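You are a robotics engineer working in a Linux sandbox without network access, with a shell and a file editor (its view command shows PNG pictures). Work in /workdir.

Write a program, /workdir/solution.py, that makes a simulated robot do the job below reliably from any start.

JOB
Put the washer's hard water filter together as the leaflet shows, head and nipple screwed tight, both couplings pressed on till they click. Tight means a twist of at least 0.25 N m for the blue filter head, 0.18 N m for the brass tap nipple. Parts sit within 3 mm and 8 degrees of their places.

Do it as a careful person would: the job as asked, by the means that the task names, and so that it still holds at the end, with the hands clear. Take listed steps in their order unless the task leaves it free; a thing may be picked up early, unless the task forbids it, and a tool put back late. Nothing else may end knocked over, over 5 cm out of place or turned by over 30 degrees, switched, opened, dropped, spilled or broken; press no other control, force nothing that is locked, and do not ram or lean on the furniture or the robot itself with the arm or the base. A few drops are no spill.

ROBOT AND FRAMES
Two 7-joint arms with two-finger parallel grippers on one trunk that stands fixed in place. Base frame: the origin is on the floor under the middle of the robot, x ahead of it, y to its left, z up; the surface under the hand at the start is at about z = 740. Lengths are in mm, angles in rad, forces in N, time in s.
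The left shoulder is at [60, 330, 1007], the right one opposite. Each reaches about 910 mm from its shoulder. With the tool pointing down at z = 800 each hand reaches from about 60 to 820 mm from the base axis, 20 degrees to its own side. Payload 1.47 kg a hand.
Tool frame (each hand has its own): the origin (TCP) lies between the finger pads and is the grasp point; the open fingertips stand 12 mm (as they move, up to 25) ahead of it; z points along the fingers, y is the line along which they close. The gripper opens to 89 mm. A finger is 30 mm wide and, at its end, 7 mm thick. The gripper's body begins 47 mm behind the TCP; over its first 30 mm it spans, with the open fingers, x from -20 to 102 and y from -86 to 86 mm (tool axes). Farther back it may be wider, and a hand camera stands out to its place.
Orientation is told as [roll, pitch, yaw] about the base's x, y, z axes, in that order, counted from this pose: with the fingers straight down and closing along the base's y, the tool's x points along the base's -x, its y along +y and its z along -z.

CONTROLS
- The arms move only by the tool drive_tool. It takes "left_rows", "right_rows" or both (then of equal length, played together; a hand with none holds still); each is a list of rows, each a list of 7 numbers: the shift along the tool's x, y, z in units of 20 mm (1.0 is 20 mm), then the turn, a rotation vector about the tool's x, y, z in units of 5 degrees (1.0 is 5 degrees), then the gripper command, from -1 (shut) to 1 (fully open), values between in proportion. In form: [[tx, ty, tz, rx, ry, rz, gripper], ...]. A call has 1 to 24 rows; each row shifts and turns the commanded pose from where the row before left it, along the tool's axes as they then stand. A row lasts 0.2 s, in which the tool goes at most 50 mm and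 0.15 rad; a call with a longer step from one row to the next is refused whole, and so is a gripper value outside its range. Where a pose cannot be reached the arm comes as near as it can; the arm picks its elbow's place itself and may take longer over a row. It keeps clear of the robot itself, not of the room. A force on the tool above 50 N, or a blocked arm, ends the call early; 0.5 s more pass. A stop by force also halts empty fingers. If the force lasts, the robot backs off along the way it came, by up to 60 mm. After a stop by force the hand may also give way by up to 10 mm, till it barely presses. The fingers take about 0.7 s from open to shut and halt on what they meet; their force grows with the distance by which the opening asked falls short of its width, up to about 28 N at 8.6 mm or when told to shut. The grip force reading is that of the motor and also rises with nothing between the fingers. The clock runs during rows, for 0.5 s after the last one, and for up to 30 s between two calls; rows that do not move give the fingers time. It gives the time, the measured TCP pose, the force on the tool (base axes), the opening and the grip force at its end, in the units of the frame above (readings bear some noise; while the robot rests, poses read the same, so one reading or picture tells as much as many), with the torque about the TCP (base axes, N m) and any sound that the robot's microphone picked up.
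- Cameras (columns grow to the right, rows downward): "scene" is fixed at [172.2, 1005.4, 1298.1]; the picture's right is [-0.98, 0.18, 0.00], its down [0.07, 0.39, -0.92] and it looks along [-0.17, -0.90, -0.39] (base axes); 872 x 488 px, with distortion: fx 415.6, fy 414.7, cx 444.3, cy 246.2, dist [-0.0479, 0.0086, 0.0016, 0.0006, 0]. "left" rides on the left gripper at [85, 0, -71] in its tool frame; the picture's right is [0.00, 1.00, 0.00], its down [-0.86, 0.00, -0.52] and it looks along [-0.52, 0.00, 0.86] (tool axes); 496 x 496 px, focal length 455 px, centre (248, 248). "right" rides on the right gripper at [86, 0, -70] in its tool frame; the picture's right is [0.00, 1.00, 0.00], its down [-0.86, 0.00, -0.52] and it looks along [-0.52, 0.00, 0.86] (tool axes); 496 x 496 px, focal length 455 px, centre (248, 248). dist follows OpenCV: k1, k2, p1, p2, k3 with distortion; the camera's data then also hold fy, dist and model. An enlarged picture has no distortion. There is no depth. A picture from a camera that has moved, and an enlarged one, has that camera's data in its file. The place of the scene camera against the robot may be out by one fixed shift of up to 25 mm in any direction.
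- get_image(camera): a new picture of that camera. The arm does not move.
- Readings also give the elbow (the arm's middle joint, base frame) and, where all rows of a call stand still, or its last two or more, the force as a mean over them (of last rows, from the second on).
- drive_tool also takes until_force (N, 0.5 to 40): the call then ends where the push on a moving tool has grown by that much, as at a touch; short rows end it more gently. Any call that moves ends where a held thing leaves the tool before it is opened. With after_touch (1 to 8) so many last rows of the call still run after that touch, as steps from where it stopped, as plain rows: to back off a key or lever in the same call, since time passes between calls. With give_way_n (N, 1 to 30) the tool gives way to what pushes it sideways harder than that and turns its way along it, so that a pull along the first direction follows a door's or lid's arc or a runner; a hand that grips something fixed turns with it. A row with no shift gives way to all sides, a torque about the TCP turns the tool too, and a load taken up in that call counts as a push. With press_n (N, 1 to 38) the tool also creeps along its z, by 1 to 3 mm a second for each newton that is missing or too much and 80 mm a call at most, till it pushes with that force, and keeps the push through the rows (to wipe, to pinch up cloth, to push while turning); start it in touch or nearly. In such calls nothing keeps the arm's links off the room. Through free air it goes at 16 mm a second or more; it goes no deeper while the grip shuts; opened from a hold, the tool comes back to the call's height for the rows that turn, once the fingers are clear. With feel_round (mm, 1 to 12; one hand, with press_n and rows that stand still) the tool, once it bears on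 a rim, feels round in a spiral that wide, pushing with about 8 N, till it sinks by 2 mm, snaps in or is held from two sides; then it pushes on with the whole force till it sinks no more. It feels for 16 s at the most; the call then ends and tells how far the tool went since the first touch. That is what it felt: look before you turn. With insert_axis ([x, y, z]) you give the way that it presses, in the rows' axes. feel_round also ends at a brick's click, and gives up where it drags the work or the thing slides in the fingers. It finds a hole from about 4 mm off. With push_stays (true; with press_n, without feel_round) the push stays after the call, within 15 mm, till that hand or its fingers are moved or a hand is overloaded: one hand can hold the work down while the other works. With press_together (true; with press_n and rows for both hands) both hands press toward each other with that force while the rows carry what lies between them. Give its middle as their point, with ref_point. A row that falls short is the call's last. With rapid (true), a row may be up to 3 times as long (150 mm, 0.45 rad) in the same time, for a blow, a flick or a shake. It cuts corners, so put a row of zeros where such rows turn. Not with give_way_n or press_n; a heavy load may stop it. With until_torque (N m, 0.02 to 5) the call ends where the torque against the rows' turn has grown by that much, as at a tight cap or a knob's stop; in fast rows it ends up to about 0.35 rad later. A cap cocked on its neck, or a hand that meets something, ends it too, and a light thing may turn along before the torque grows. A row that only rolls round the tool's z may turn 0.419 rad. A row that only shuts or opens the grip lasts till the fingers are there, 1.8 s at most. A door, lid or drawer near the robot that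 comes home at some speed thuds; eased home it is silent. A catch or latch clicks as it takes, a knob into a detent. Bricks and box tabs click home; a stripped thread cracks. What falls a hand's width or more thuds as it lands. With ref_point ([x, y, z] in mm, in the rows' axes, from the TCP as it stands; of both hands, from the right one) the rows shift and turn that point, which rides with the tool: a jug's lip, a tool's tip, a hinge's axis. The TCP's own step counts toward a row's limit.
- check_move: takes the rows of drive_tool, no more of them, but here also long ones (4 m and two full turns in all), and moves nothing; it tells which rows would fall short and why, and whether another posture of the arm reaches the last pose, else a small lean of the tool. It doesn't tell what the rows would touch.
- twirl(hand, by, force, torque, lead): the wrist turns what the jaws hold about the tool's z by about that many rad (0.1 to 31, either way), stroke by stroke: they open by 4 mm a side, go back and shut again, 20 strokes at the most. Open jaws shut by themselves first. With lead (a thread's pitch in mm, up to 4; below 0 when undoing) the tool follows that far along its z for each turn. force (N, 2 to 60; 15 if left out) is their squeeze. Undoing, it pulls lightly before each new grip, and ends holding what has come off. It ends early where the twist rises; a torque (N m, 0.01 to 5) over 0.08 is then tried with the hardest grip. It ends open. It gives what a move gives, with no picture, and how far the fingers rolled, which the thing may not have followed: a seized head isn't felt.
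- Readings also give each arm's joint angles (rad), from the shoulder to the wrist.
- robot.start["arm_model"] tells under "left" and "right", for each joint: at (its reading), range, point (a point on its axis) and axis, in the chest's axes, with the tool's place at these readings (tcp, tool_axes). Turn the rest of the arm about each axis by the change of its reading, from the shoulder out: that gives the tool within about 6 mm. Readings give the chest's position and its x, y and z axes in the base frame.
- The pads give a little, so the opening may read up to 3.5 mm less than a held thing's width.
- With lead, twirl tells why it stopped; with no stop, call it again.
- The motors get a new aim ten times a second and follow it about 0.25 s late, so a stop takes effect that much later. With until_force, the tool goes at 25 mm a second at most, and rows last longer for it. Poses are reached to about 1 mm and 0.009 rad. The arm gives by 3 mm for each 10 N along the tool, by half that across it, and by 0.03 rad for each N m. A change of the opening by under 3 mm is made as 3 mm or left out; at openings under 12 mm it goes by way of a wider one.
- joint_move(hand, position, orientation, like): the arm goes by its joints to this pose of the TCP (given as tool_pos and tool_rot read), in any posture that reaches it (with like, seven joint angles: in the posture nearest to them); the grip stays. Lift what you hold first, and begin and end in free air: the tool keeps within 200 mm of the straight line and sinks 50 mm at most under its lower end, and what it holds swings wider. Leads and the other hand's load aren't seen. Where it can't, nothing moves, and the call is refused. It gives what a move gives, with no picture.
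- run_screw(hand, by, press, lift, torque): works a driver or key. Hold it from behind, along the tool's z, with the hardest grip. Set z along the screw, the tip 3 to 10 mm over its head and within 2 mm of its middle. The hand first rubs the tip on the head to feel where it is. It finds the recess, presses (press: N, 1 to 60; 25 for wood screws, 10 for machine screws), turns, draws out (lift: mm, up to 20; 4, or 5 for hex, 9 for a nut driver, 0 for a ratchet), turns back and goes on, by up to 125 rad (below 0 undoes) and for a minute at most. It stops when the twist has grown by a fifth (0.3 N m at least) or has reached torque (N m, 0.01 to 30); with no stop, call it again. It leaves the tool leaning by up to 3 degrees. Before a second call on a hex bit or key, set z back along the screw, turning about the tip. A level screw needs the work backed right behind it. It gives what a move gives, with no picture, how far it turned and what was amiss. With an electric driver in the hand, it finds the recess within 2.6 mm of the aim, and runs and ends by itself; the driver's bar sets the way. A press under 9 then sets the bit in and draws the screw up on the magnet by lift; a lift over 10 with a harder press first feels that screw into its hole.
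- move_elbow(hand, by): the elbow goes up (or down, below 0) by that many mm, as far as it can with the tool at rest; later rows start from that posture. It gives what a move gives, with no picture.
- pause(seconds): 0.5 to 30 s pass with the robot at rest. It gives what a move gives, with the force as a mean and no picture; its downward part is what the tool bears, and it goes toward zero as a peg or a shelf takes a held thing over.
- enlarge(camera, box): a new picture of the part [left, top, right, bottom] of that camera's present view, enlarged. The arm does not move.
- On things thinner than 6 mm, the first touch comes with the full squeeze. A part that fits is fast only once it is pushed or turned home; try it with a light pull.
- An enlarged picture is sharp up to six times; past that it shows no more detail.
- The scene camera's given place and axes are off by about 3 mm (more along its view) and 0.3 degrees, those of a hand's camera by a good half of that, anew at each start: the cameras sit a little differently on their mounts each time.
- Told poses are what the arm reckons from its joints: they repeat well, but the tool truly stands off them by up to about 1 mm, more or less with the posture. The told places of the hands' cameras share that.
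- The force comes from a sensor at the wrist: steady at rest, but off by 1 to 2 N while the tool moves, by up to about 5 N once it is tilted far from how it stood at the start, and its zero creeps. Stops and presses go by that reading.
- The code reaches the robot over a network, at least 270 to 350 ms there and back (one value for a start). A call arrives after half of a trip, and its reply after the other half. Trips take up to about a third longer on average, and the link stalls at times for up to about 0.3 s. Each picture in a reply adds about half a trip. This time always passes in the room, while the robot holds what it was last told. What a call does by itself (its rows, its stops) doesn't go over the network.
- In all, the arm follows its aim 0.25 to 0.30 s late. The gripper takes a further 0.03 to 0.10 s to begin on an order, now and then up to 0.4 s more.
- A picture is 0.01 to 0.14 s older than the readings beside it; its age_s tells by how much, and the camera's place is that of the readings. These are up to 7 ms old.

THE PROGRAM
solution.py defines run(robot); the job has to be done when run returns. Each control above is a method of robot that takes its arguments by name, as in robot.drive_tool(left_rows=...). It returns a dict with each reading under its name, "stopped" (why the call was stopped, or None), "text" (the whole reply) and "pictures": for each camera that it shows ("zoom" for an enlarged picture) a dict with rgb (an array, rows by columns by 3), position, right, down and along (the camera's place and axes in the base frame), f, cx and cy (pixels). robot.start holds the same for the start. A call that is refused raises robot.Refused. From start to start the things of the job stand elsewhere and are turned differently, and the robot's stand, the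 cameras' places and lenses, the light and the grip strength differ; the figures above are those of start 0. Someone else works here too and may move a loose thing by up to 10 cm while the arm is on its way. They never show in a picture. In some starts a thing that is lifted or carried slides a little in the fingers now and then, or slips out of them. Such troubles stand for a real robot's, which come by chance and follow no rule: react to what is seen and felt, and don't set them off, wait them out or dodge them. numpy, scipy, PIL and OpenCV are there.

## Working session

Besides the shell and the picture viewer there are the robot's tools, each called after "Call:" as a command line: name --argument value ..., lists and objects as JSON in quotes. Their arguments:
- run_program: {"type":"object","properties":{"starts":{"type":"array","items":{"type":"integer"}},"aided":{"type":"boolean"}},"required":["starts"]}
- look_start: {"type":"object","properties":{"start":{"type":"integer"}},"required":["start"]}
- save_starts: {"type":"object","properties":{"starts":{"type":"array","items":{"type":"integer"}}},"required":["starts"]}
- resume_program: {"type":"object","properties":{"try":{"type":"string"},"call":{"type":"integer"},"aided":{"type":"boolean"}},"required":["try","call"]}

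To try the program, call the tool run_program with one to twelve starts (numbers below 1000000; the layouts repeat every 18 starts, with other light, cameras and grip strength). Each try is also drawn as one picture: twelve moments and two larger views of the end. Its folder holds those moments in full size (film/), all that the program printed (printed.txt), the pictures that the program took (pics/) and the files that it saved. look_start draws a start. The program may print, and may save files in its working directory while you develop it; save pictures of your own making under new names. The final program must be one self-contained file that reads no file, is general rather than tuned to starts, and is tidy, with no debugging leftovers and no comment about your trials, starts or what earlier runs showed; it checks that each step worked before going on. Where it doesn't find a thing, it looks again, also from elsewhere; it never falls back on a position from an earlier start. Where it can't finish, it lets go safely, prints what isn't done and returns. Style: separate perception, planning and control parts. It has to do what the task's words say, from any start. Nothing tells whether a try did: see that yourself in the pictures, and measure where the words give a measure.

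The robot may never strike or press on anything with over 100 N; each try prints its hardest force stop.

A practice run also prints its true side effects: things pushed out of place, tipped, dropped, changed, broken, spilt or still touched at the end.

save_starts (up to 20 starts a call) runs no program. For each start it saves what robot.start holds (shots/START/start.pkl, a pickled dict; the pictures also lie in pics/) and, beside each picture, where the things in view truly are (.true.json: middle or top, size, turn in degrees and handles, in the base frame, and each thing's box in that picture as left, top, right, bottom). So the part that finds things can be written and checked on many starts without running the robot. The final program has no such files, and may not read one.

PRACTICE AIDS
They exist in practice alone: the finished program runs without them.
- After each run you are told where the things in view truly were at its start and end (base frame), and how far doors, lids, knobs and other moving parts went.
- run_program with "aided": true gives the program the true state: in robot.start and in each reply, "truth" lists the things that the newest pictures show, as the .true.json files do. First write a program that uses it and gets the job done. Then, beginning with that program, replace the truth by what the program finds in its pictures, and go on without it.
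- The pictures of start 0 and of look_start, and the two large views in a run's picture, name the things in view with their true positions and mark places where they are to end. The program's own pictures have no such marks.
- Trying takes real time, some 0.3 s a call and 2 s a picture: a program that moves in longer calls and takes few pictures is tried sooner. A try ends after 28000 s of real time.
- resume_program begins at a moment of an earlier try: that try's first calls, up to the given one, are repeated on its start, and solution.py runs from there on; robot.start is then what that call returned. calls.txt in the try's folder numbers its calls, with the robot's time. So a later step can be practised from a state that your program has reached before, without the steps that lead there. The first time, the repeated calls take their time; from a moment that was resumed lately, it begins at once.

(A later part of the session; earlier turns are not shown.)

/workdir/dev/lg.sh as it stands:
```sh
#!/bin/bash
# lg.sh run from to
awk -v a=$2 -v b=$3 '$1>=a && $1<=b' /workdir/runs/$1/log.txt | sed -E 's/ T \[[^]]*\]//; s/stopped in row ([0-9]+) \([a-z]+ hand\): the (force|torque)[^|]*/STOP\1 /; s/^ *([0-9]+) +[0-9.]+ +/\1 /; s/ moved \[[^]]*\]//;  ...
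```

View /workdir/start0/pics/000_left.png

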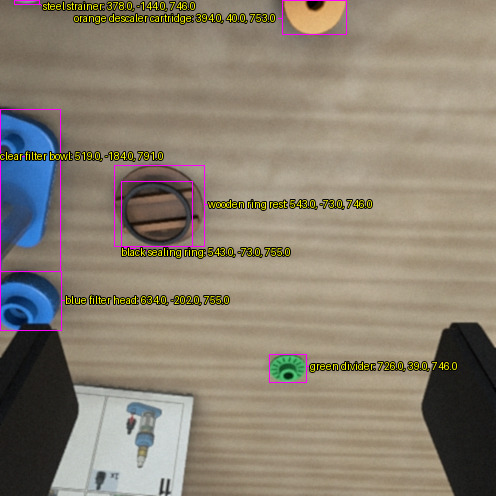

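```bash
cd /workdir && ls runs && cat dev/pt.py && cat /tmp/make.py && ls runs/017_start3 && grep -n -i "twirl" -r runs/02*/log.txt | head -20
```

```text
002_start3
003_start3
004_start3
005_start3
006_start3
007_start3
008_start3
009_start3
010_start3
011_start3
012_start3
013_start3
014_start3
015_start3
016_start18
016_start19
016_start20
016_start22
016_start23
016_start24
016_start25
016_start26
016_start27
016_start28
016_start29
016_start30
017_start1
017_start3
017_start8
018_start3
019_start3
020_start3
021_start3
import json,glob,time,sys
from PIL import Image
for f in ('0_head','1_parts','2_perception'): exec(compile(open(f'/workdir/src/{f}.py').read(),f,'exec'))
np.set_printoptions(precision=2,suppress=True,linewidth=180)
def load(path):
    d=json.load(open(path.replace('.png','.json')))
    d={k:(np.array(v,float) if isinstance(v,list) else v) for k,v in d.items()}
    d['rgb']=np.array(Image.open(path).convert('RGB')); return d
_a=np.array([-.518,0,.855]); _a/=np.linalg.norm(_a); _r=np.array([0,1.,0])
MOUNT=Pose(np.array([85.,0,-71]),np.column_stack([_r,np.cross(_a,_r),_a]))
def mklens(path):
    p=load(path); L=Lens(p,camera_pose(p)@MOUNT.inverse()); L.learn_cast(p); return L
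def mkview(path,focus=None,opening=89,lens=None):
    p=load(path); cam=camera_pose(p); L=lens or mklens(path)
    if focus is None: focus=cam.p+cam.z*(750-cam.p[2])/cam.z[2]
    return View(p,L,opening,focus)
TN={'steel strainer':STRAINER,'white pleated cartridge':WHITE_CARTRIDGE,'green divider':DIVIDER,'orange descaler cartridge':ORANGE_CARTRIDGE,'black sealing ring':RING,'blue filter head':HEAD,'red screen washer':WASHER,'brass tap nipple':NIPPLE,'yellow hose coupling':YELLOW_COUPLING,'grey hose coupling':GREY_COUPLING,'clear filter bowl':BOWL}
def centre(t): return t.middle+(20*t.pose.R[:,0] if t.part is BOWL else 0)
def overlay(v,things,k=1):
    im=cv2.resize(np.clip(v.rgb*.9,0,255).astype(np.uint8),None,fx=k,fy=k,interpolation=cv2.INTER_CUBIC)
    for t in things:
        f=t.part.shape.features(t.pose,v.eye)
        for p in (v.project(f.edges)+.5)*k-.5: cv2.circle(im,(int(round(p[0])),int(round(p[1]))),0,(255,0,255),-1)
    return im

def _MAKE(robot):
    st=_pk.loads(_b64.b64decode(b'gASVihgAAAAAAAB9lCiMB3N0b3BwZWSUTowEdGV4dJRY2gIAAGNsb2NrOiAwLjAKbGVmdF90b29sX3BvczogWzQ1MC43LCAxMDYuMCwgMTA0OC4zXQpsZWZ0X3Rvb2xfcm90OiBbMC4wLCAwLjAsIDAuMF0KbGVmdF93cmlzdF9mb3JjZTogWzAuMCwgMC4wLCAwLjBdCmxlZnRfd3Jpc3RfdG9ycXVlOiBbMC4wLCAwLjAsIDAuMF0KbGVmdF9vcGVuaW5nOiA4OC44CmxlZnRfZ3JpcHBlcl9mb3JjZTogMC4xCmxlZnRfam9pbnQgYW5nbGVzOiBbMC40NzgsIC0wLjA5OSwgMC4wNCwgMS45MTgsIDAuMDAzLCAxLjMyMywgLTIuNjIzXQpsZWZ0X2VsYm93OiBbODAuMSwgMzE2LjksIDEzMDQuMV0KcmlnaHRfdG9vbF9wb3M6IFszODMuMSwgLTI1OS45LCAxMDYwLjZdCnJpZ2h0X3Rvb2xfcm90OiBbMC4wLCAwLjAsIDAuMF0KcmlnaHRfd3Jpc3RfZm9yY2U6IFswLjAsIDAuMCwgMC4wXQpyaWdodF93cmlzdF90b3JxdWU6IFswLjAsIDAuMCwgMC4wXQpyaWdodF9vcGVuaW5nOiA4OC44CnJpZ2h0X2dyaXBwZXJfZm9yY2U6IDAuMApyaWdodF9qb2ludCBhbmdsZXM6IFstMS4wMTEsIC0wLjg3NiwgMC43OTQsIDIuMjAxLCAwLjU3OSwgMS42MywgMi43NDddCnJpZ2h0X2VsYm93OiBbLTE1LjAsIC0xMzkuMCwgMTIyMi45XQpjaGVzdCBwb3NpdGlvbjogWzAuMSwgLTAuMSwgMTAwNy4wXQpjaGVzdCBheGVzOiBbWzEuMCwgLTAuMDAwMiwgMC4wXSwgWzAuMDAwMiwgMS4wLCAwLjBdLCBbMC4wLCAwLjAsIDEuMF1dCmhlYWQgcGFuLCB0aWx0OiBbLTAuMDM1LCAwLjk3Ml2UjAVjbG9ja5RHAAAAAAAAAACMDWxlZnRfdG9vbF9wb3OUXZQoR0B8KzMzMzMzR0BagAAAAAAAR0CQYTMzMzMzZYwNbGVmdF90b29sX3JvdJRdlChHAAAAAAAAAABHAAAAAAAAAABHAAAAAAAAAABljBBsZWZ0X3dyaXN0X2ZvcmNllF2UKEcAAAAAAAAAAEcAAAAAAAAAAEcAAAAAAAAAAGWMEWxlZnRfd3Jpc3RfdG9ycXVllF2UKEcAAAAAAAAAAEcAAAAAAAAAAEcAAAAAAAAAAGWMDGxlZnRfb3BlbmluZ5RHQFYzMzMzMzOMEmxlZnRfZ3JpcHBlcl9mb3JjZZRHP7mZmZmZmZqMEWxlZnRfam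9pbnQgYW5nbGVzlF2UKEc/3peNT987ZEe/uVgQYk3S8kc/pHrhR64Ue0c//rAgxJul40c/aJN0vGp++kc/9SsCDEm6XkfABPvnbItDlmWMCmxlZnRfZWxib3eUXZQoR0BUBmZmZmZmR0BzzmZmZmZmR0CUYGZmZmZmZYwOcmlnaHRfdG9vbF9wb3OUXZQoR0B38ZmZmZmaR8BwPmZmZmZmR0CQkmZmZmZmZYwOcmlnaHRfdG9vbF9yb3SUXZQoRwAAAAAAAAAARwAAAAAAAAAARwAAAAAAAAAAZYwRcmlnaHRfd3Jpc3RfZm9yY2WUXZQoRwAAAAAAAAAARwAAAAAAAAAARwAAAAAAAAAAZYwScmlnaHRfd3Jpc3RfdG9ycXVllF2UKEcAAAAAAAAAAEcAAAAAAAAAAEcAAAAAAAAAAGWMDXJpZ2h0X29wZW5pbmeUR0BWMzMzMzMzjBNyaWdodF9ncmlwcGVyX2ZvcmNllEcAAAAAAAAAAIwScmlnaHRfam9pbnQgYW5nbGVzlF2UKEe/8C0OVgQYk0e/7AgxJul41Uc/6WhysCDEnEdAAZul41P3z0c/4ocrAgxJukc/+hR64UeuFEdABfnbItDlYGWMC3JpZ2h0X2VsYm93lF2UKEfALgAAAAAAAEfAYWAAAAAAAEdAkxuZmZmZmmWMDmNoZXN0IHBvc2l0aW9ulF2UKEc/uZmZmZmZmke/uZmZmZmZmkdAj3gAAAAAAGWMCmNoZXN0IGF4ZXOUXZQoXZQoRz/wAAAAAAAAR78qNuLrHEMtRwAAAAAAAAAAZV2UKEc/Kjbi6xxDLUc/8AAAAAAAAEcAAAAAAAAAAGVdlChHAAAAAAAAAABHAAAAAAAAAABHP/AAAAAAAABlZYwOaGVhZCBwYW4sIHRpbHSUXZQoR7+h64UeuFHsRz/vGp++dsi0ZYwIcGljdHVyZXOUfZQojAVzY2VuZZR9lCiMCHBvc2l0aW9ulIwWbnVtcHkuX2NvcmUubXVsdGlhcnJheZSMDF9yZWNvbnN0cnVjdJSTlIwFbnVtcHmUjAduZGFycmF5lJOUSwCFlEMBYpSHlFKUKEsBSwOFlGgyjAVkdHlwZZSTlIwCZjiUiYiHlFKUKEsDjAE8lE5OTkr/////Sv////9LAHSUYolDGAAAAAAAgDDAAAAAAAAACMBmZmZmZgiXQJR0lGKMBXJpZ2h0lGgxaDRLAIWUaDaHlFKUKEsBSwOFlGg+iUMYUPwYc9cSor+z6nO1FfvvvwAAAAAAAAAAlHSUYowEZG93bpRoMWg0SwCFlGg2h5RSlChLAUsDhZRoPolDGA1xrIvbaOq/XCBB8WPMnT9d3EYDeAviv5R0lGKMBWFsb25nlGgxaDRLAIWUaDaHlFKUKEsBSwOFlGg+iUMYt9EA3gIJ4j84+MJkqmCUv3ctIR/0bOq/lHSUYowBZpRHQHWkzMzMzM2MAmN4lEdAe8TMzMzMzYwCY3mUR0BuxmZmZmZmjAJmeZRHQHWYAAAAAACMBGRpc3SUaDFoNEsAhZRoNoeUUpQoSwFLBYWUaD6JQyjY8PRKWYaovyL99nXgnIE/LUMc6+I2Wj9hMlUwKqlDPwAAAAAAAAAAlHSUYowFbW9kZWyUjAZyYWRpYWyUjAVhZ2Vfc5RHP8Cj1wo9cKSMA3JnYpRoMWg0SwCFlGg2h5RSlChLAU3wAUsBSwGHlGg7jAJ1MZSJiIeUUpQoSwOMAXyUTk5OSv////9K/////0sAdJRiiULwAQAAAAAAAAAAAAAAAAAAAAAAAAAAAAAAAAAAAAAAAAAAAAAAAAAAAAAAAAAAAAAAAAAAAAAAAAAAAAAAAAAAAAAAAAAAAAAAAAAAAAAAAAAAAAAAAAAAAAAAAAAAAAAAAAAAAAAAAAAAAAAAAAAAAAAAAAAAAAAAAAAAAAAAAAAAAAAAAAAAAAAAAAAAAAAAAAAAAAAAAAAAAAAAAAAAAAAAAAAAAAAAAAAAAAAAAAAAAAAAAAAAAAAAAAAAAAAAAAAAAAAAAAAAAAAAAAAAAAAAAAAAAAAAAAAAAAAAAAAAAAAAAAAAAAAAAAAAAAAAAAAAAAAAAAAAAAAAAAAAAAAAAAAAAAAAAAAAAAAAAAAAAAAAAAAAAAAAAAAAAAAAAAAAAAAAAAAAAAAAAAAAAAAAAAAAAAAAAAAAAAAAAAAAAAAAAAAAAAAAAAAAAAAAAAAAAAAAAAAAAAAAAAAAAAAAAAAAAAAAAAAAAAAAAAAAAAAAAAAAAAAAAAAAAAAAAAAAAAAAAAAAAAAAAAAAAAAAAAAAAAAAAAAAAAAAAAAAAAAAAAAAAAAAAAAAAAAAAAAAAAAAAAAAAAAAAAAAAAAAAAAAAAAAAAAAAAAAAAAAAAAAAAAAAA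AAAAAAAAAAAAAAAAAAAAAAAAAAAAAAAAAAAJR0lGJ1jAVyaWdodJR9lCiMCHBvc2l0aW9ulGgxaDRLAIWUaDaHlFKUKEsBSwOFlGg+iUMYZmZmZmaeckBmZmZmZjZwwM3MzMzMrJFAlHSUYowFcmlnaHSUaDFoNEsAhZRoNoeUUpQoSwFLA4WUaD6JQxj6fmq8dJNYPwAAAAAAAPA/x7q4jQbwVj+UdJRijARkb3dulGgxaDRLAIWUaDaHlFKUKEsBSwOFlGg+iUMYfh04Z0Rp6z/8qfHSTWJgv240gLdAguA/lHSUYowFYWxvbmeUaDFoNEsAhZRoNoeUUpQoSwFLA4WUaD6JQxhuNIC3QILgP2EyVTAqqTM/fh04Z0Rp67+UdJRiaFhHQHx2ZmZmZmaMAmN4lEdAbwAAAAAAAIwCY3mUR0BvAAAAAAAAjAVhZ2Vfc5RHP72yLQ5WBBloZmgxaDRLAIWUaDaHlFKUKEsBTfABSwFLAYeUaG2JQvABAAAAAAAAAAAAAAAAAAAAAAAAAAAAAAAAAAAAAAAAAAAAAAAAAAAAAAAAAAAAAAAAAAAAAAAAAAAAAAAAAAAAAAAAAAAAAAAAAAAAAAAAAAAAAAAAAAAAAAAAAAAAAAAAAAAAAAAAAAAAAAAAAAAAAAAAAAAAAAAAAAAAAAAAAAAAAAAAAAAAAAAAAAAAAAAAAAAAAAAAAAAAAAAAAAAAAAAAAAAAAAAAAAAAAAAAAAAAAAAAAAAAAAAAAAAAAAAAAAAAAAAAAAAAAAAAAAAAAAAAAAAAAAAAAAAAAAAAAAAAAAAAAAAAAAAAAAAAAAAAAAAAAAAAAAAAAAAAAAAAAAAAAAAAAAAAAAAAAAAAAAAAAAAAAAAAAAAAAAAAAAAAAAAAAAAAAAAAAAAAAAAAAAAAAAAAAAAAAAAAAAAAAAAAAAAAAAAAAAAAAAAAAAAAAAAAAAAAAAAAAAAAAAAAAAAAAAAAAAAAAAAAAAAAAAAAAAAAAAAAAAAAAAAAAAAAAAAAAAAAAAAAAAAAAAAAAAAAAAAAAAAAAAAAAAAAAAAAAAAAAAAAAAAAAAAAAAAAAAAAAAAAAAAAAAAAAAAAAAAAAAAAAAAAAAAAAAAAAAAAAAAAAAAAAAAAAAAAAAAAAAAAAAAAAAAAAAAAAAAAAAAAlHSUYnWMBGxlZnSUfZQojAhwb3NpdGlvbpRoMWg0SwCFlGg2h5RSlChLAUsDhZRoPolDGDMzMzMz43ZAZmZmZmbGWkDNzMzMzHiRQJR0lGKMBXJpZ2h0lGgxaDRLAIWUaDaHlFKUKEsBSwOFlGg+iUMYYTJVMCqpUz8AAAAAAADwP/yp8dJNYmA/lHSUYowEZG93bpRoMWg0SwCFlGg2h5RSlChLAUsDhZRoPolDGPW52or9Zes/FYxK6gQ0Yb+coiO5/IfgP5R0lGKMBWFsb25nlGgxaDRLAIWUaDaHlFKUKEsBSwOFlGg+iUMYnKIjufyH4D8vbqMBvAVSP/W52or9Zeu/lHSUYmhYR0B8dmZmZmZmjAJjeJRHQG8AAAAAAACMAmN5lEdAbwAAAAAAAIwFYWdlX3OURz/BiTdLxqfwaGZoMWg0SwCFlGg2h5RSlChLAU3wAUsBSwGHlGhtiULwAQAAAAAAAAAAAAAAAAAAAAAAAAAAAAAAAAAAAAAAAAAAAAAAAAAAAAAAAAAAAAAAAAAAAAAAAAAAAAAAAAAAAAAAAAAAAAAAAAAAAAAAAAAAAAAAAAAAAAAAAAAAAAAAAAAAAAAAAAAAAAAAAAAAAAAAAAAAAAAAAAAAAAAAAAAAAAAAAAAAAAAAAAAAAAAAAAAAAAAAAAAAAAAAAAAAAAAAAAAAAAAAAAAAAAAAAAAAAAAAAAAAAAAAAAAAAAAAAAAAAAAAAAAAAAAAAAAAAAAAAAAAAAAAAAAAAAAAAAAAAAAAAAAAAAAAAAAAAAAAAAAAAAAAAAAAAAAAAAAAAAAAAAAAAAAAAAAAAAAAAAAAAAAAAAAAAAAAAAAAAAAAAAAAAAAAAAAAAAAAAAAAAAAAAAAAAAAAAAAAAAAAAAAAAAAAAAAAAAAAAAAAAAAAAAAAAAAAAAAAAAAAAAAAAAAAAAAAAAAAAAAAAAAAAAAAAAAAAAAAAAAAAAAAAAAAAAAAAAAAAAAAAAAAAAAAAAAAAAAAAAAAAAAAAAAAAAAAAAAAAAAAAAAAAAAAAAAAAAAAAAAAAAAAAAAAAAAAAAAAAAAAAAAAAAAAAAAAAAAAAAAAAAAAAAAAAAAAAAAAAAAAAAAAAAAAAAAAAAAAAAAAAJR0lGJ1dYwJYXJtX21vZGVslH2UKGiZfZQojAJhdJRdlChHP96moBJZnthHv7lsYVIqbz9HP6QxesxO+IxHP/6uct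oSL61HP3Bsyi22G7BHP/Us+V1Oj7BHwAT+KCQLeANljAVyYW5nZZRdlChdlChHwAhvRJEpiJBHQAhvRJEpiJBlXZQoR8AAMlb/wRXfR0AAedXko4MnZV2UKEfACG9EkSmIkEdACG9EkSmIkGVdlChHv6rO7g88s+VHQAlFvAGjbi9lXZQoR8AIb0SRKYiQR0AIb0SRKYiQZV2UKEe/+odp7CzkZUdACNqASWZ7X2VdlChHwAhvRJEpiJBHQAhvRJEpiJBlZYwFcG9pbnSUXZQoXZQoR0BOAAAAAAAAR0B0oAAAAAAARwAAAAAAAAAAZV2UKEdATgAAAAAAAEdAdKAAAAAAAEcAAAAAAAAAAGVdlChHQEEZmZmZmZpHQHV2ZmZmZmZHQHI5mZmZmZplXZQoR0BT5mZmZmZmR0Bz2AAAAAAAR0ByjMzMzMzNZV2UKEdAeAgAAAAAAEdAYfMzMzMzM0dAcgAAAAAAAGVdlChHQHgIAAAAAABHQGHzMzMzMzNHQHIAAAAAAABlXZQoR0B8KZmZmZmaR0BagAAAAAAAR0Bn4AAAAAAAZWWMBGF4aXOUXZQoXZQoRwAAAAAAAAAARwAAAAAAAAAAR7/wAAAAAAAAZV2UKEc/3X9itq59Vkc/7GZmZmZmZkcAAAAAAAAAAGVdlChHP7aHKwIMSbpHv6dl/YraufVHv+/X2/SH/LllXZQoRz/ftKIznA6/Rz/rzGPxQSBcRz9v8uSOinHeZV2UKEe/6vdl/Yraukc/3rAgxJul40c/z1wo9cKPXGVdlChHP9+nhsImgJ1HP+vPqs2eg+RHPxo24uscQy1lXZQoRz8aNuLrHEMtR78qNuLrHEMtRz/wAAAAAAAAZWWMBnNsaWRlc5RdlCiJiYmJiYmJZYwDdGNwlF2UKEdAfCmZmZmZmkdAWoZmZmZmZkdARJmZmZmZmmWMCXRvb2xfYXhlc5RdlChdlChHv/AAAAAAAABHvyo24uscQy1HPxo24uscQy1lXZQoR78qNuLrHEMtRz/wAAAAAAAARz8qNuLrHEMtZV2UKEe/Gjbi6xxDLUc/Kjbi6xxDLUe/8AAAAAAAAGVldWhyfZQoaMNdlChHv/AqebutwJhHv+wGorFwT/RHP+llK9PDYRNHQAGaS9ugpSdHP+KPHT7VJ+VHP/oTnq3VkMFHQAX5E+gUUPBlaMVdlChdlChHwAhvRJEpiJBHQAhvRJEpiJBlXZQoR8AAMlb/wRXfR0AAedXko4MnZV2UKEfACG9EkSmIkEdACG9EkSmIkGVdlChHv6rO7g88s+VHQAlFvAGjbi9lXZQoR8AIb0SRKYiQR0AIb0SRKYiQZV2UKEe/+odp7CzkZUdACNqASWZ7X2VdlChHwAhvRJEpiJBHQAhvRJEpiJBlZWjOXZQoXZQoR0BOAAAAAAAAR8B0oAAAAAAARwAAAAAAAAAAZV2UKEdATgAAAAAAAEfAdKAAAAAAAEcAAAAAAAAAAGVdlChHwE3MzMzMzM1HwGFszMzMzM1HQGdzMzMzMzNlXZQoR8AuzMzMzMzNR8BhcAAAAAAAR0Bq/MzMzMzNZV2UKEdAc5GZmZmZmkfAbMzMzMzMzUdAcsmZmZmZmmVdlChHQHORmZmZmZpHwGzMzMzMzM1HQHLJmZmZmZplXZQoR0B38ZmZmZmaR8BwOZmZmZmaR0BpcAAAAAAAZWVo112UKF2UKEcAAAAAAAAAAEcAAAAAAAAAAEc/8AAAAAAAAGVdlChHP+san752yLRHP+ECDEm6XjVHAAAAAAAAAABlXZQoR7/aH/LkjopyRz/k0bcXWOIZRz/kfigkC3gDZV2UKEc/1nuy/sVtXUc/6E0BOpKjBUe/4YUeuFHrhWVdlChHP+18G9pRGc5Hv9iWu5jH4oJHP63Zf2K2rn1lXZQoRz/YojOcDr7gRz/tiTdLxqfwR79AYk3S8an8ZV2UKEe/Sjbi6xxDLUe/Kjbi6xxDLUe/8AAAAAAAAGVlaOBdlCiJiYmJiYmJZWjiXZQoR0B38AAAAAAAR8BwOzMzMzMzR0BK2ZmZmZmaZWjkXZQoXZQoR7/wAAAAAAAARz8aNuLrHEMtRz9KNuLrHEMtZV2UKEc/Gjbi6xxDLUc/8AAAAAAAAEe/Kjbi6xxDLWVdlChHv0o24uscQy1Hvyo24uscQy1Hv/AAAAAAAABlZXV1dS4='))
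    class R: start=st
    job=Job(R); link=job.planner.hands[0].link; link.robot=robot; link.reading=robot.start
    for h,c,e in zip(job.planner.hands,[[0.9151119402985075, 1.0, 1.115546875], [0.9548319327731092, 1.0, 1.033671875]],[[0.16914739183552227, -0.7467195809683381, 1.1618924929479166, -0.00023527192859753006, 0.001357627379469315, 0.0007428578810345673], [1.2373316792334004, 0.5911497763495763, 1.8492912581975345, -0.0015472510626312241, -0.0060576792174862944, -0.0041011008469541465]]):
        h.lens.cast=np.array(c); h.lens.error=np.array(e); h.lens.calibrated=True; h.aim=h.pose; h.asked=h.opening
    return job

calls.txt
film
film.png
fits.pkl
log.txt
pics
printed.txt
solution.py
```

```bash
cd /workdir && grep -il twirl runs/*/log.txt runs/*/printed.txt runs/*/calls.txt; for r in 018 019 020 021; do grep -i twirl runs/${r}_start3/calls.txt | cut -c1-220 | head -8; done; grep -i -A1 "twirl" runs/019_start3/log.txt runs/019_start3/printed.txt | cut -c1-420 | head -20
```

```text
runs/019_start3/log.txt
runs/008_start3/printed.txt
runs/008_start3/calls.txt
runs/019_start3/calls.txt
321 570.9 s twirl
322 582.5 s twirl
runs/019_start3/log.txt:   1  570.9     R twirl [359.0, 21.5, 857.2] h55 l1 F [-0.1, 0.4, -0.4] T [-0.06, -0.03, 0.01] o 67.2 fingers rolled: 7.889 | strokes: 5 | stopped: the twist at the wrist rose to the torque asked for
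runs/019_start3/log.txt:   2  582.5     R twirl [359.4, 21.5, 858.2] h54 l1 F [-0.1, 0.4, -0.3] T [-0.05, -0.02, 0.01] o 67.2 fingers rolled: 0.017 | strokes: 2 | stopped: the twist at the wrist rose to the torque asked for
runs/019_start3/log.txt-   3  583.8     R pause [359.3, 21.5, 858.2] h54 l1 F [-0.1, 0.2, -0.3] T [-0.03, -0.02, 0.01] o 67.2 
```

```bash
cd /workdir && sed -n '/_EXP/,$p' runs/019_start3/solution.py | grep -v b64decode | tail -22 | cut -c1-200; W=200 dev/lg.sh 017_start3 255 325 | grep -v "rows1 g\|pause" | head -60
```

```text
    _pk.dump(dict(fits=_S["fits"], room=(r.near, r.wall, r.back, r.clutter)), open("fits.pkl", "wb"))
_TRIES = 3

def _MAKE(robot):
    class R: start=st
    job=Job(R); link=job.planner.hands[0].link; link.robot=robot; link.reading=robot.start
    for h,c,e in zip(job.planner.hands,[[0.9151119402985075, 1.0, 1.115546875], [0.9548319327731092, 1.0, 1.033671875]],[[0.16914739183552227, -0.7467195809683381, 1.1618924929479166, -0.0002352719285
        h.lens.cast=np.array(c); h.lens.error=np.array(e); h.lens.calibrated=True; h.aim=h.pose; h.asked=h.opening
    return job

def _EXP(job):
    h=job.planner.hands[1]; link=h.link
    def ex(r): return [l for l in r["text"].split("\n") if l and not l.startswith(("left_", "right_", "chest", "head pan", "left joints", "right joints"))]
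    for i in range(2):
        r=link.call("twirl",hand="right",by=12.0,force=20,torque=0.35,lead=3)
        print(ex(r),h.pose.p,heading_of(h.pose.R[:,0])/DEG,h.opening,h.joints)
    h.aim=h.pose; h.asked=h.opening
    print('free',[link.call("pause",seconds=0.5)['right_wrist_torque'][2] for _ in range(6)])
    h.close_on(55)
    for k in range(8):
        print(k,round(heading_of(h.pose.R[:,0])/DEG,1),[(r['right_wrist_torque'][2],r['left_wrist_torque'][2]) for r in [link.call("pause",seconds=0.5) for _ in range(6)]])
        r=h.follow([h.aim.rolled(1.0*DEG)])[0]; print('   ',r['right_wrist_torque'],ex(r)[1:])
255 L rows3 g44 [357.7, 23.0, 873.5] h0 l0 F [0.4, -0.4, 0.2] o 54.5 
257 L rows8 g44 f3.5 [357.3, 22.5, 868.0] h0 l0 F [0.0, -0.4, -0.1] o 54.5 STOP8 
258 L rows4 g44 [356.8, 23.4, 929.0] h0 l0 F [0.1, -0.5, -1.1] o 54.5 
259 fit_landmark p85 sealing ring m0.56 at [359. 21.9 828.5] tilt 0.0 h75 err [1. 1.9 0.5] true tilt 0
260 fit_in_hand p86 filter head m0.57 at [356.7 24.8 919.4] tilt 0.2 h-0 err [0.7 1.8 1.4] true tilt 0
261 L rows3 g44 [359.8, 23.4, 872.8] h0 l0 F [0.1, -0.4, -0.8] o 54.5 
263 L rows8 g44 f3.5 [360.3, 22.9, 867.8] h0 l0 F [0.2, -0.5, -0.2] o 54.5 STOP7 
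264 L rows4 g44 [359.7, 22.9, 929.4] h0 l0 F [0.2, -0.5, -1.0] o 54.5 
265 fit_landmark p87 sealing ring m0.56 at [358.9 22. 828.5] tilt 0.0 h75 err [0.9 2. 0.5] true tilt 0
266 fit_in_hand p88 filter head m0.57 at [359.7 24.4 919.6] tilt 0.7 h-0 err [0.7 1.4 0.6] true tilt 0
267 L rows3 g44 [360.3, 22.9, 873.1] h0 l0 F [0.2, -0.4, -1.0] o 54.5 
269 L rows8 g44 f3.5 [361.7, 23.1, 867.9] h0 l0 F [0.3, -0.2, -0.1] o 54.5 STOP8 
270 L rows4 g44 [361.6, 23.9, 929.5] h0 l0 F [0.1, -0.4, -0.9] o 54.5 
271 fit_landmark p89 sealing ring m0.54 at [359. 21.8 828.5] tilt 0.0 h75 err [1. 1.8 0.5] true tilt 0
272 fit_in_hand p90 filter head m0.57 at [361.4 25.1 919.8] tilt 0.4 h-0 err [0.4 1.1 0.8] true tilt 1
273 L rows3 g44 [359.9, 23.7, 873.3] h-0 l1 F [0.1, -0.6, -0.9] o 54.5 
275 L rows8 g44 f3.5 [359.2, 23.1, 868.0] h-0 l1 F [0.3, -0.7, -0.5] o 54.5 STOP7 
276 L rows4 g44 [358.6, 23.1, 929.7] h-0 l1 F [0.2, -0.5, -1.0] o 54.5 
277 fit_landmark p91 sealing ring m0.56 at [359.2 21.9 828.5] tilt 0.0 h75 err [1.2 1.9 0.5] true tilt 0
278 fit_in_hand p92 filter head m0.56 at [358.6 24.5 919.8] tilt 0.3 h0 err [0.6 1.5 0.8] true tilt 1
279 L rows3 g44 [360.2, 22.4, 873.3] h0 l0 F [0.1, -0.4, -1.0] o 54.5 
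281 L rows8 g44 f3.5 [360.5, 22.1, 865.9] h0 l0 F [-0.2, -0.3, -0.4] o 54.5 STOP8 
283 L rows7 g66 [360.6, 22.5, 940.8] h0 l0 F [0.3, -0.5, -0.6] o 66.4 
285 fit_landmark p93 sealing ring m0.29 at [361.2 23.3 828.5] tilt 0.0 h75 err [2.2 2.3 0.5] true tilt 0
286 recheck p94 filter bowl m0.63 at [359.9 23.9 791. ] tilt 0.0 h76 err [0.7 2.3 0. ] true tilt 0 yaw 76.0
287 fit_landmark p95 sealing ring m0.29 at [361.2 23.2 828.5] tilt 0.0 h76 err [2.2 2.2 0.5] true tilt 0
287 TROUBLE Trouble the sealing ring does not show clearly
287 MAKE_SAFE
288 L rows7 g70 f15 [361.0, 22.5, 996.2] h0 l0 F [0.2, -0.6, -0.7] o 69.6 
288 FIT filter head
288 STEADY_BOWL
290 L joint [385.0, 122.1, 874.5] h76 l37 dq0.09 F [0.0, -3.0, 0.1] o 77.5 
291 L joint [385.0, 122.1, 827.8] h75 l37 dq0.08 F [-0.2, -2.9, -0.1] o 77.5 
292 recheck p96 filter bowl m0.87 at [360.2 23. 791. ] tilt 0.0 h76 err [1. 1.4 0. ] true tilt 0 yaw 76.0
294 L rows10 g78 f5 [373.5, 77.0, 768.0] h76 l37 F [-0.1, -2.7, 0.1] o 77.5 
295 SCREW filter head
297 R joint [360.2, 22.1, 940.6] h165 l0 dq0.09 F [-0.3, 0.3, -0.3] o 66.8 
298 fit_landmark p97 filter head m0.72 at [358.7 22.5 855.5] tilt 0.0 h76 err [-1.3 0.5 0.5] true tilt 0
300 R rows10 g67 f5 [359.0, 22.5, 865.7] h165 l0 F [-0.2, 0.3, -0.4] o 66.8 
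302 R rows18 g44 t0.21 [359.4, 22.3, 864.8] h40 l0 F [1.0, -0.1, 2.4] o 54.5 
304 R rows16 g67 [359.0, 22.1, 864.1] h165 l0 F [-0.4, 0.4, -0.4] o 66.8 
306 R rows18 g44 t0.21 [359.4, 22.2, 863.0] h40 l0 F [1.6, -0.3, 2.5] o 54.8 
308 R rows16 g67 [358.5, 22.3, 862.4] h165 l0 F [-0.2, 0.3, -0.3] o 66.8 
310 R rows18 g44 t0.21 [359.4, 22.5, 861.3] h40 l0 F [1.2, -0.3, 2.5] o 54.8 
312 R rows16 g67 [359.2, 22.8, 860.4] h165 l0 F [-0.2, 0.3, -0.4] o 66.8 
314 R rows18 g44 t0.21 [359.4, 22.3, 859.4] h40 l0 F [1.0, -0.4, 2.2] o 54.5 
316 R rows16 g67 [358.5, 22.4, 858.6] h165 l0 F [-0.2, 0.4, -0.3] o 66.4 
318 R rows18 g44 t0.21 [359.5, 22.5, 857.7] h40 l0 F [2.3, -0.1, 2.1] o 54.5 
320 R rows16 g67 [359.0, 22.6, 859.5] h165 l0 F [-0.2, 0.2, -0.4] o 67.2 
322 R rows18 g44 t0.21 [359.6, 22.4, 858.9] h40 l0 F [0.7, -0.5, 2.3] o 54.5 
324 R rows16 g67 [359.1, 22.7, 858.6] h165 l0 F [0.0, 0.3, -0.2] o 67.2 
```

```bash
cd /workdir && W=120 dev/lg.sh 017_start3 255 282 | grep -v "fit_" | cut -c1-70; grep -c . runs/017_start3/calls.txt; sed -n 262,264p runs/017_start3/calls.txt | cut -c1-300
```

```text
255 L rows3 g44 [357.7, 23.0, 873.5] h0 l0 F [0.4, -0.4, 0.2] o 54.5 
256 L rows1 g44 [357.6, 23.0, 873.5] h0 l0 F [0.4, -0.6, -0.2] o 54.5 
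257 L rows8 g44 f3.5 [357.3, 22.5, 868.0] h0 l0 F [0.0, -0.4, -0.1] o 
258 L rows4 g44 [356.8, 23.4, 929.0] h0 l0 F [0.1, -0.5, -1.1] o 54.5 
261 L rows3 g44 [359.8, 23.4, 872.8] h0 l0 F [0.1, -0.4, -0.8] o 54.5 
262 L rows1 g44 [359.8, 23.3, 873.2] h0 l0 F [0.2, -0.6, -0.8] o 54.5 
263 L rows8 g44 f3.5 [360.3, 22.9, 867.8] h0 l0 F [0.2, -0.5, -0.2] o 
264 L rows4 g44 [359.7, 22.9, 929.4] h0 l0 F [0.2, -0.5, -1.0] o 54.5 
267 L rows3 g44 [360.3, 22.9, 873.1] h0 l0 F [0.2, -0.4, -1.0] o 54.5 
268 L rows1 g44 [361.7, 23.8, 874.6] h0 l0 F [0.2, -0.5, -1.0] o 54.5 
269 L rows8 g44 f3.5 [361.7, 23.1, 867.9] h0 l0 F [0.3, -0.2, -0.1] o 
270 L rows4 g44 [361.6, 23.9, 929.5] h0 l0 F [0.1, -0.4, -0.9] o 54.5 
273 L rows3 g44 [359.9, 23.7, 873.3] h-0 l1 F [0.1, -0.6, -0.9] o 54.5
274 L rows1 g44 [359.7, 22.6, 873.5] h-0 l1 F [0.2, -0.6, -0.8] o 54.5
275 L rows8 g44 f3.5 [359.2, 23.1, 868.0] h-0 l1 F [0.3, -0.7, -0.5] o
276 L rows4 g44 [358.6, 23.1, 929.7] h-0 l1 F [0.2, -0.5, -1.0] o 54.5
279 L rows3 g44 [360.2, 22.4, 873.3] h0 l0 F [0.1, -0.4, -1.0] o 54.5 
280 L rows1 g44 [360.2, 22.4, 873.8] h0 l0 F [0.2, -0.5, -1.0] o 54.5 
281 L rows8 g44 f3.5 [360.5, 22.1, 865.9] h0 l0 F [-0.2, -0.3, -0.4] o
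282 L rows1 g66 [360.6, 22.1, 865.9] h0 l0 F [0.3, -0.4, -0.6] o 66.4 
353
262 424.9 s drive_tool
263 427.1 s drive_tool
264 428.8 s drive_tool
```

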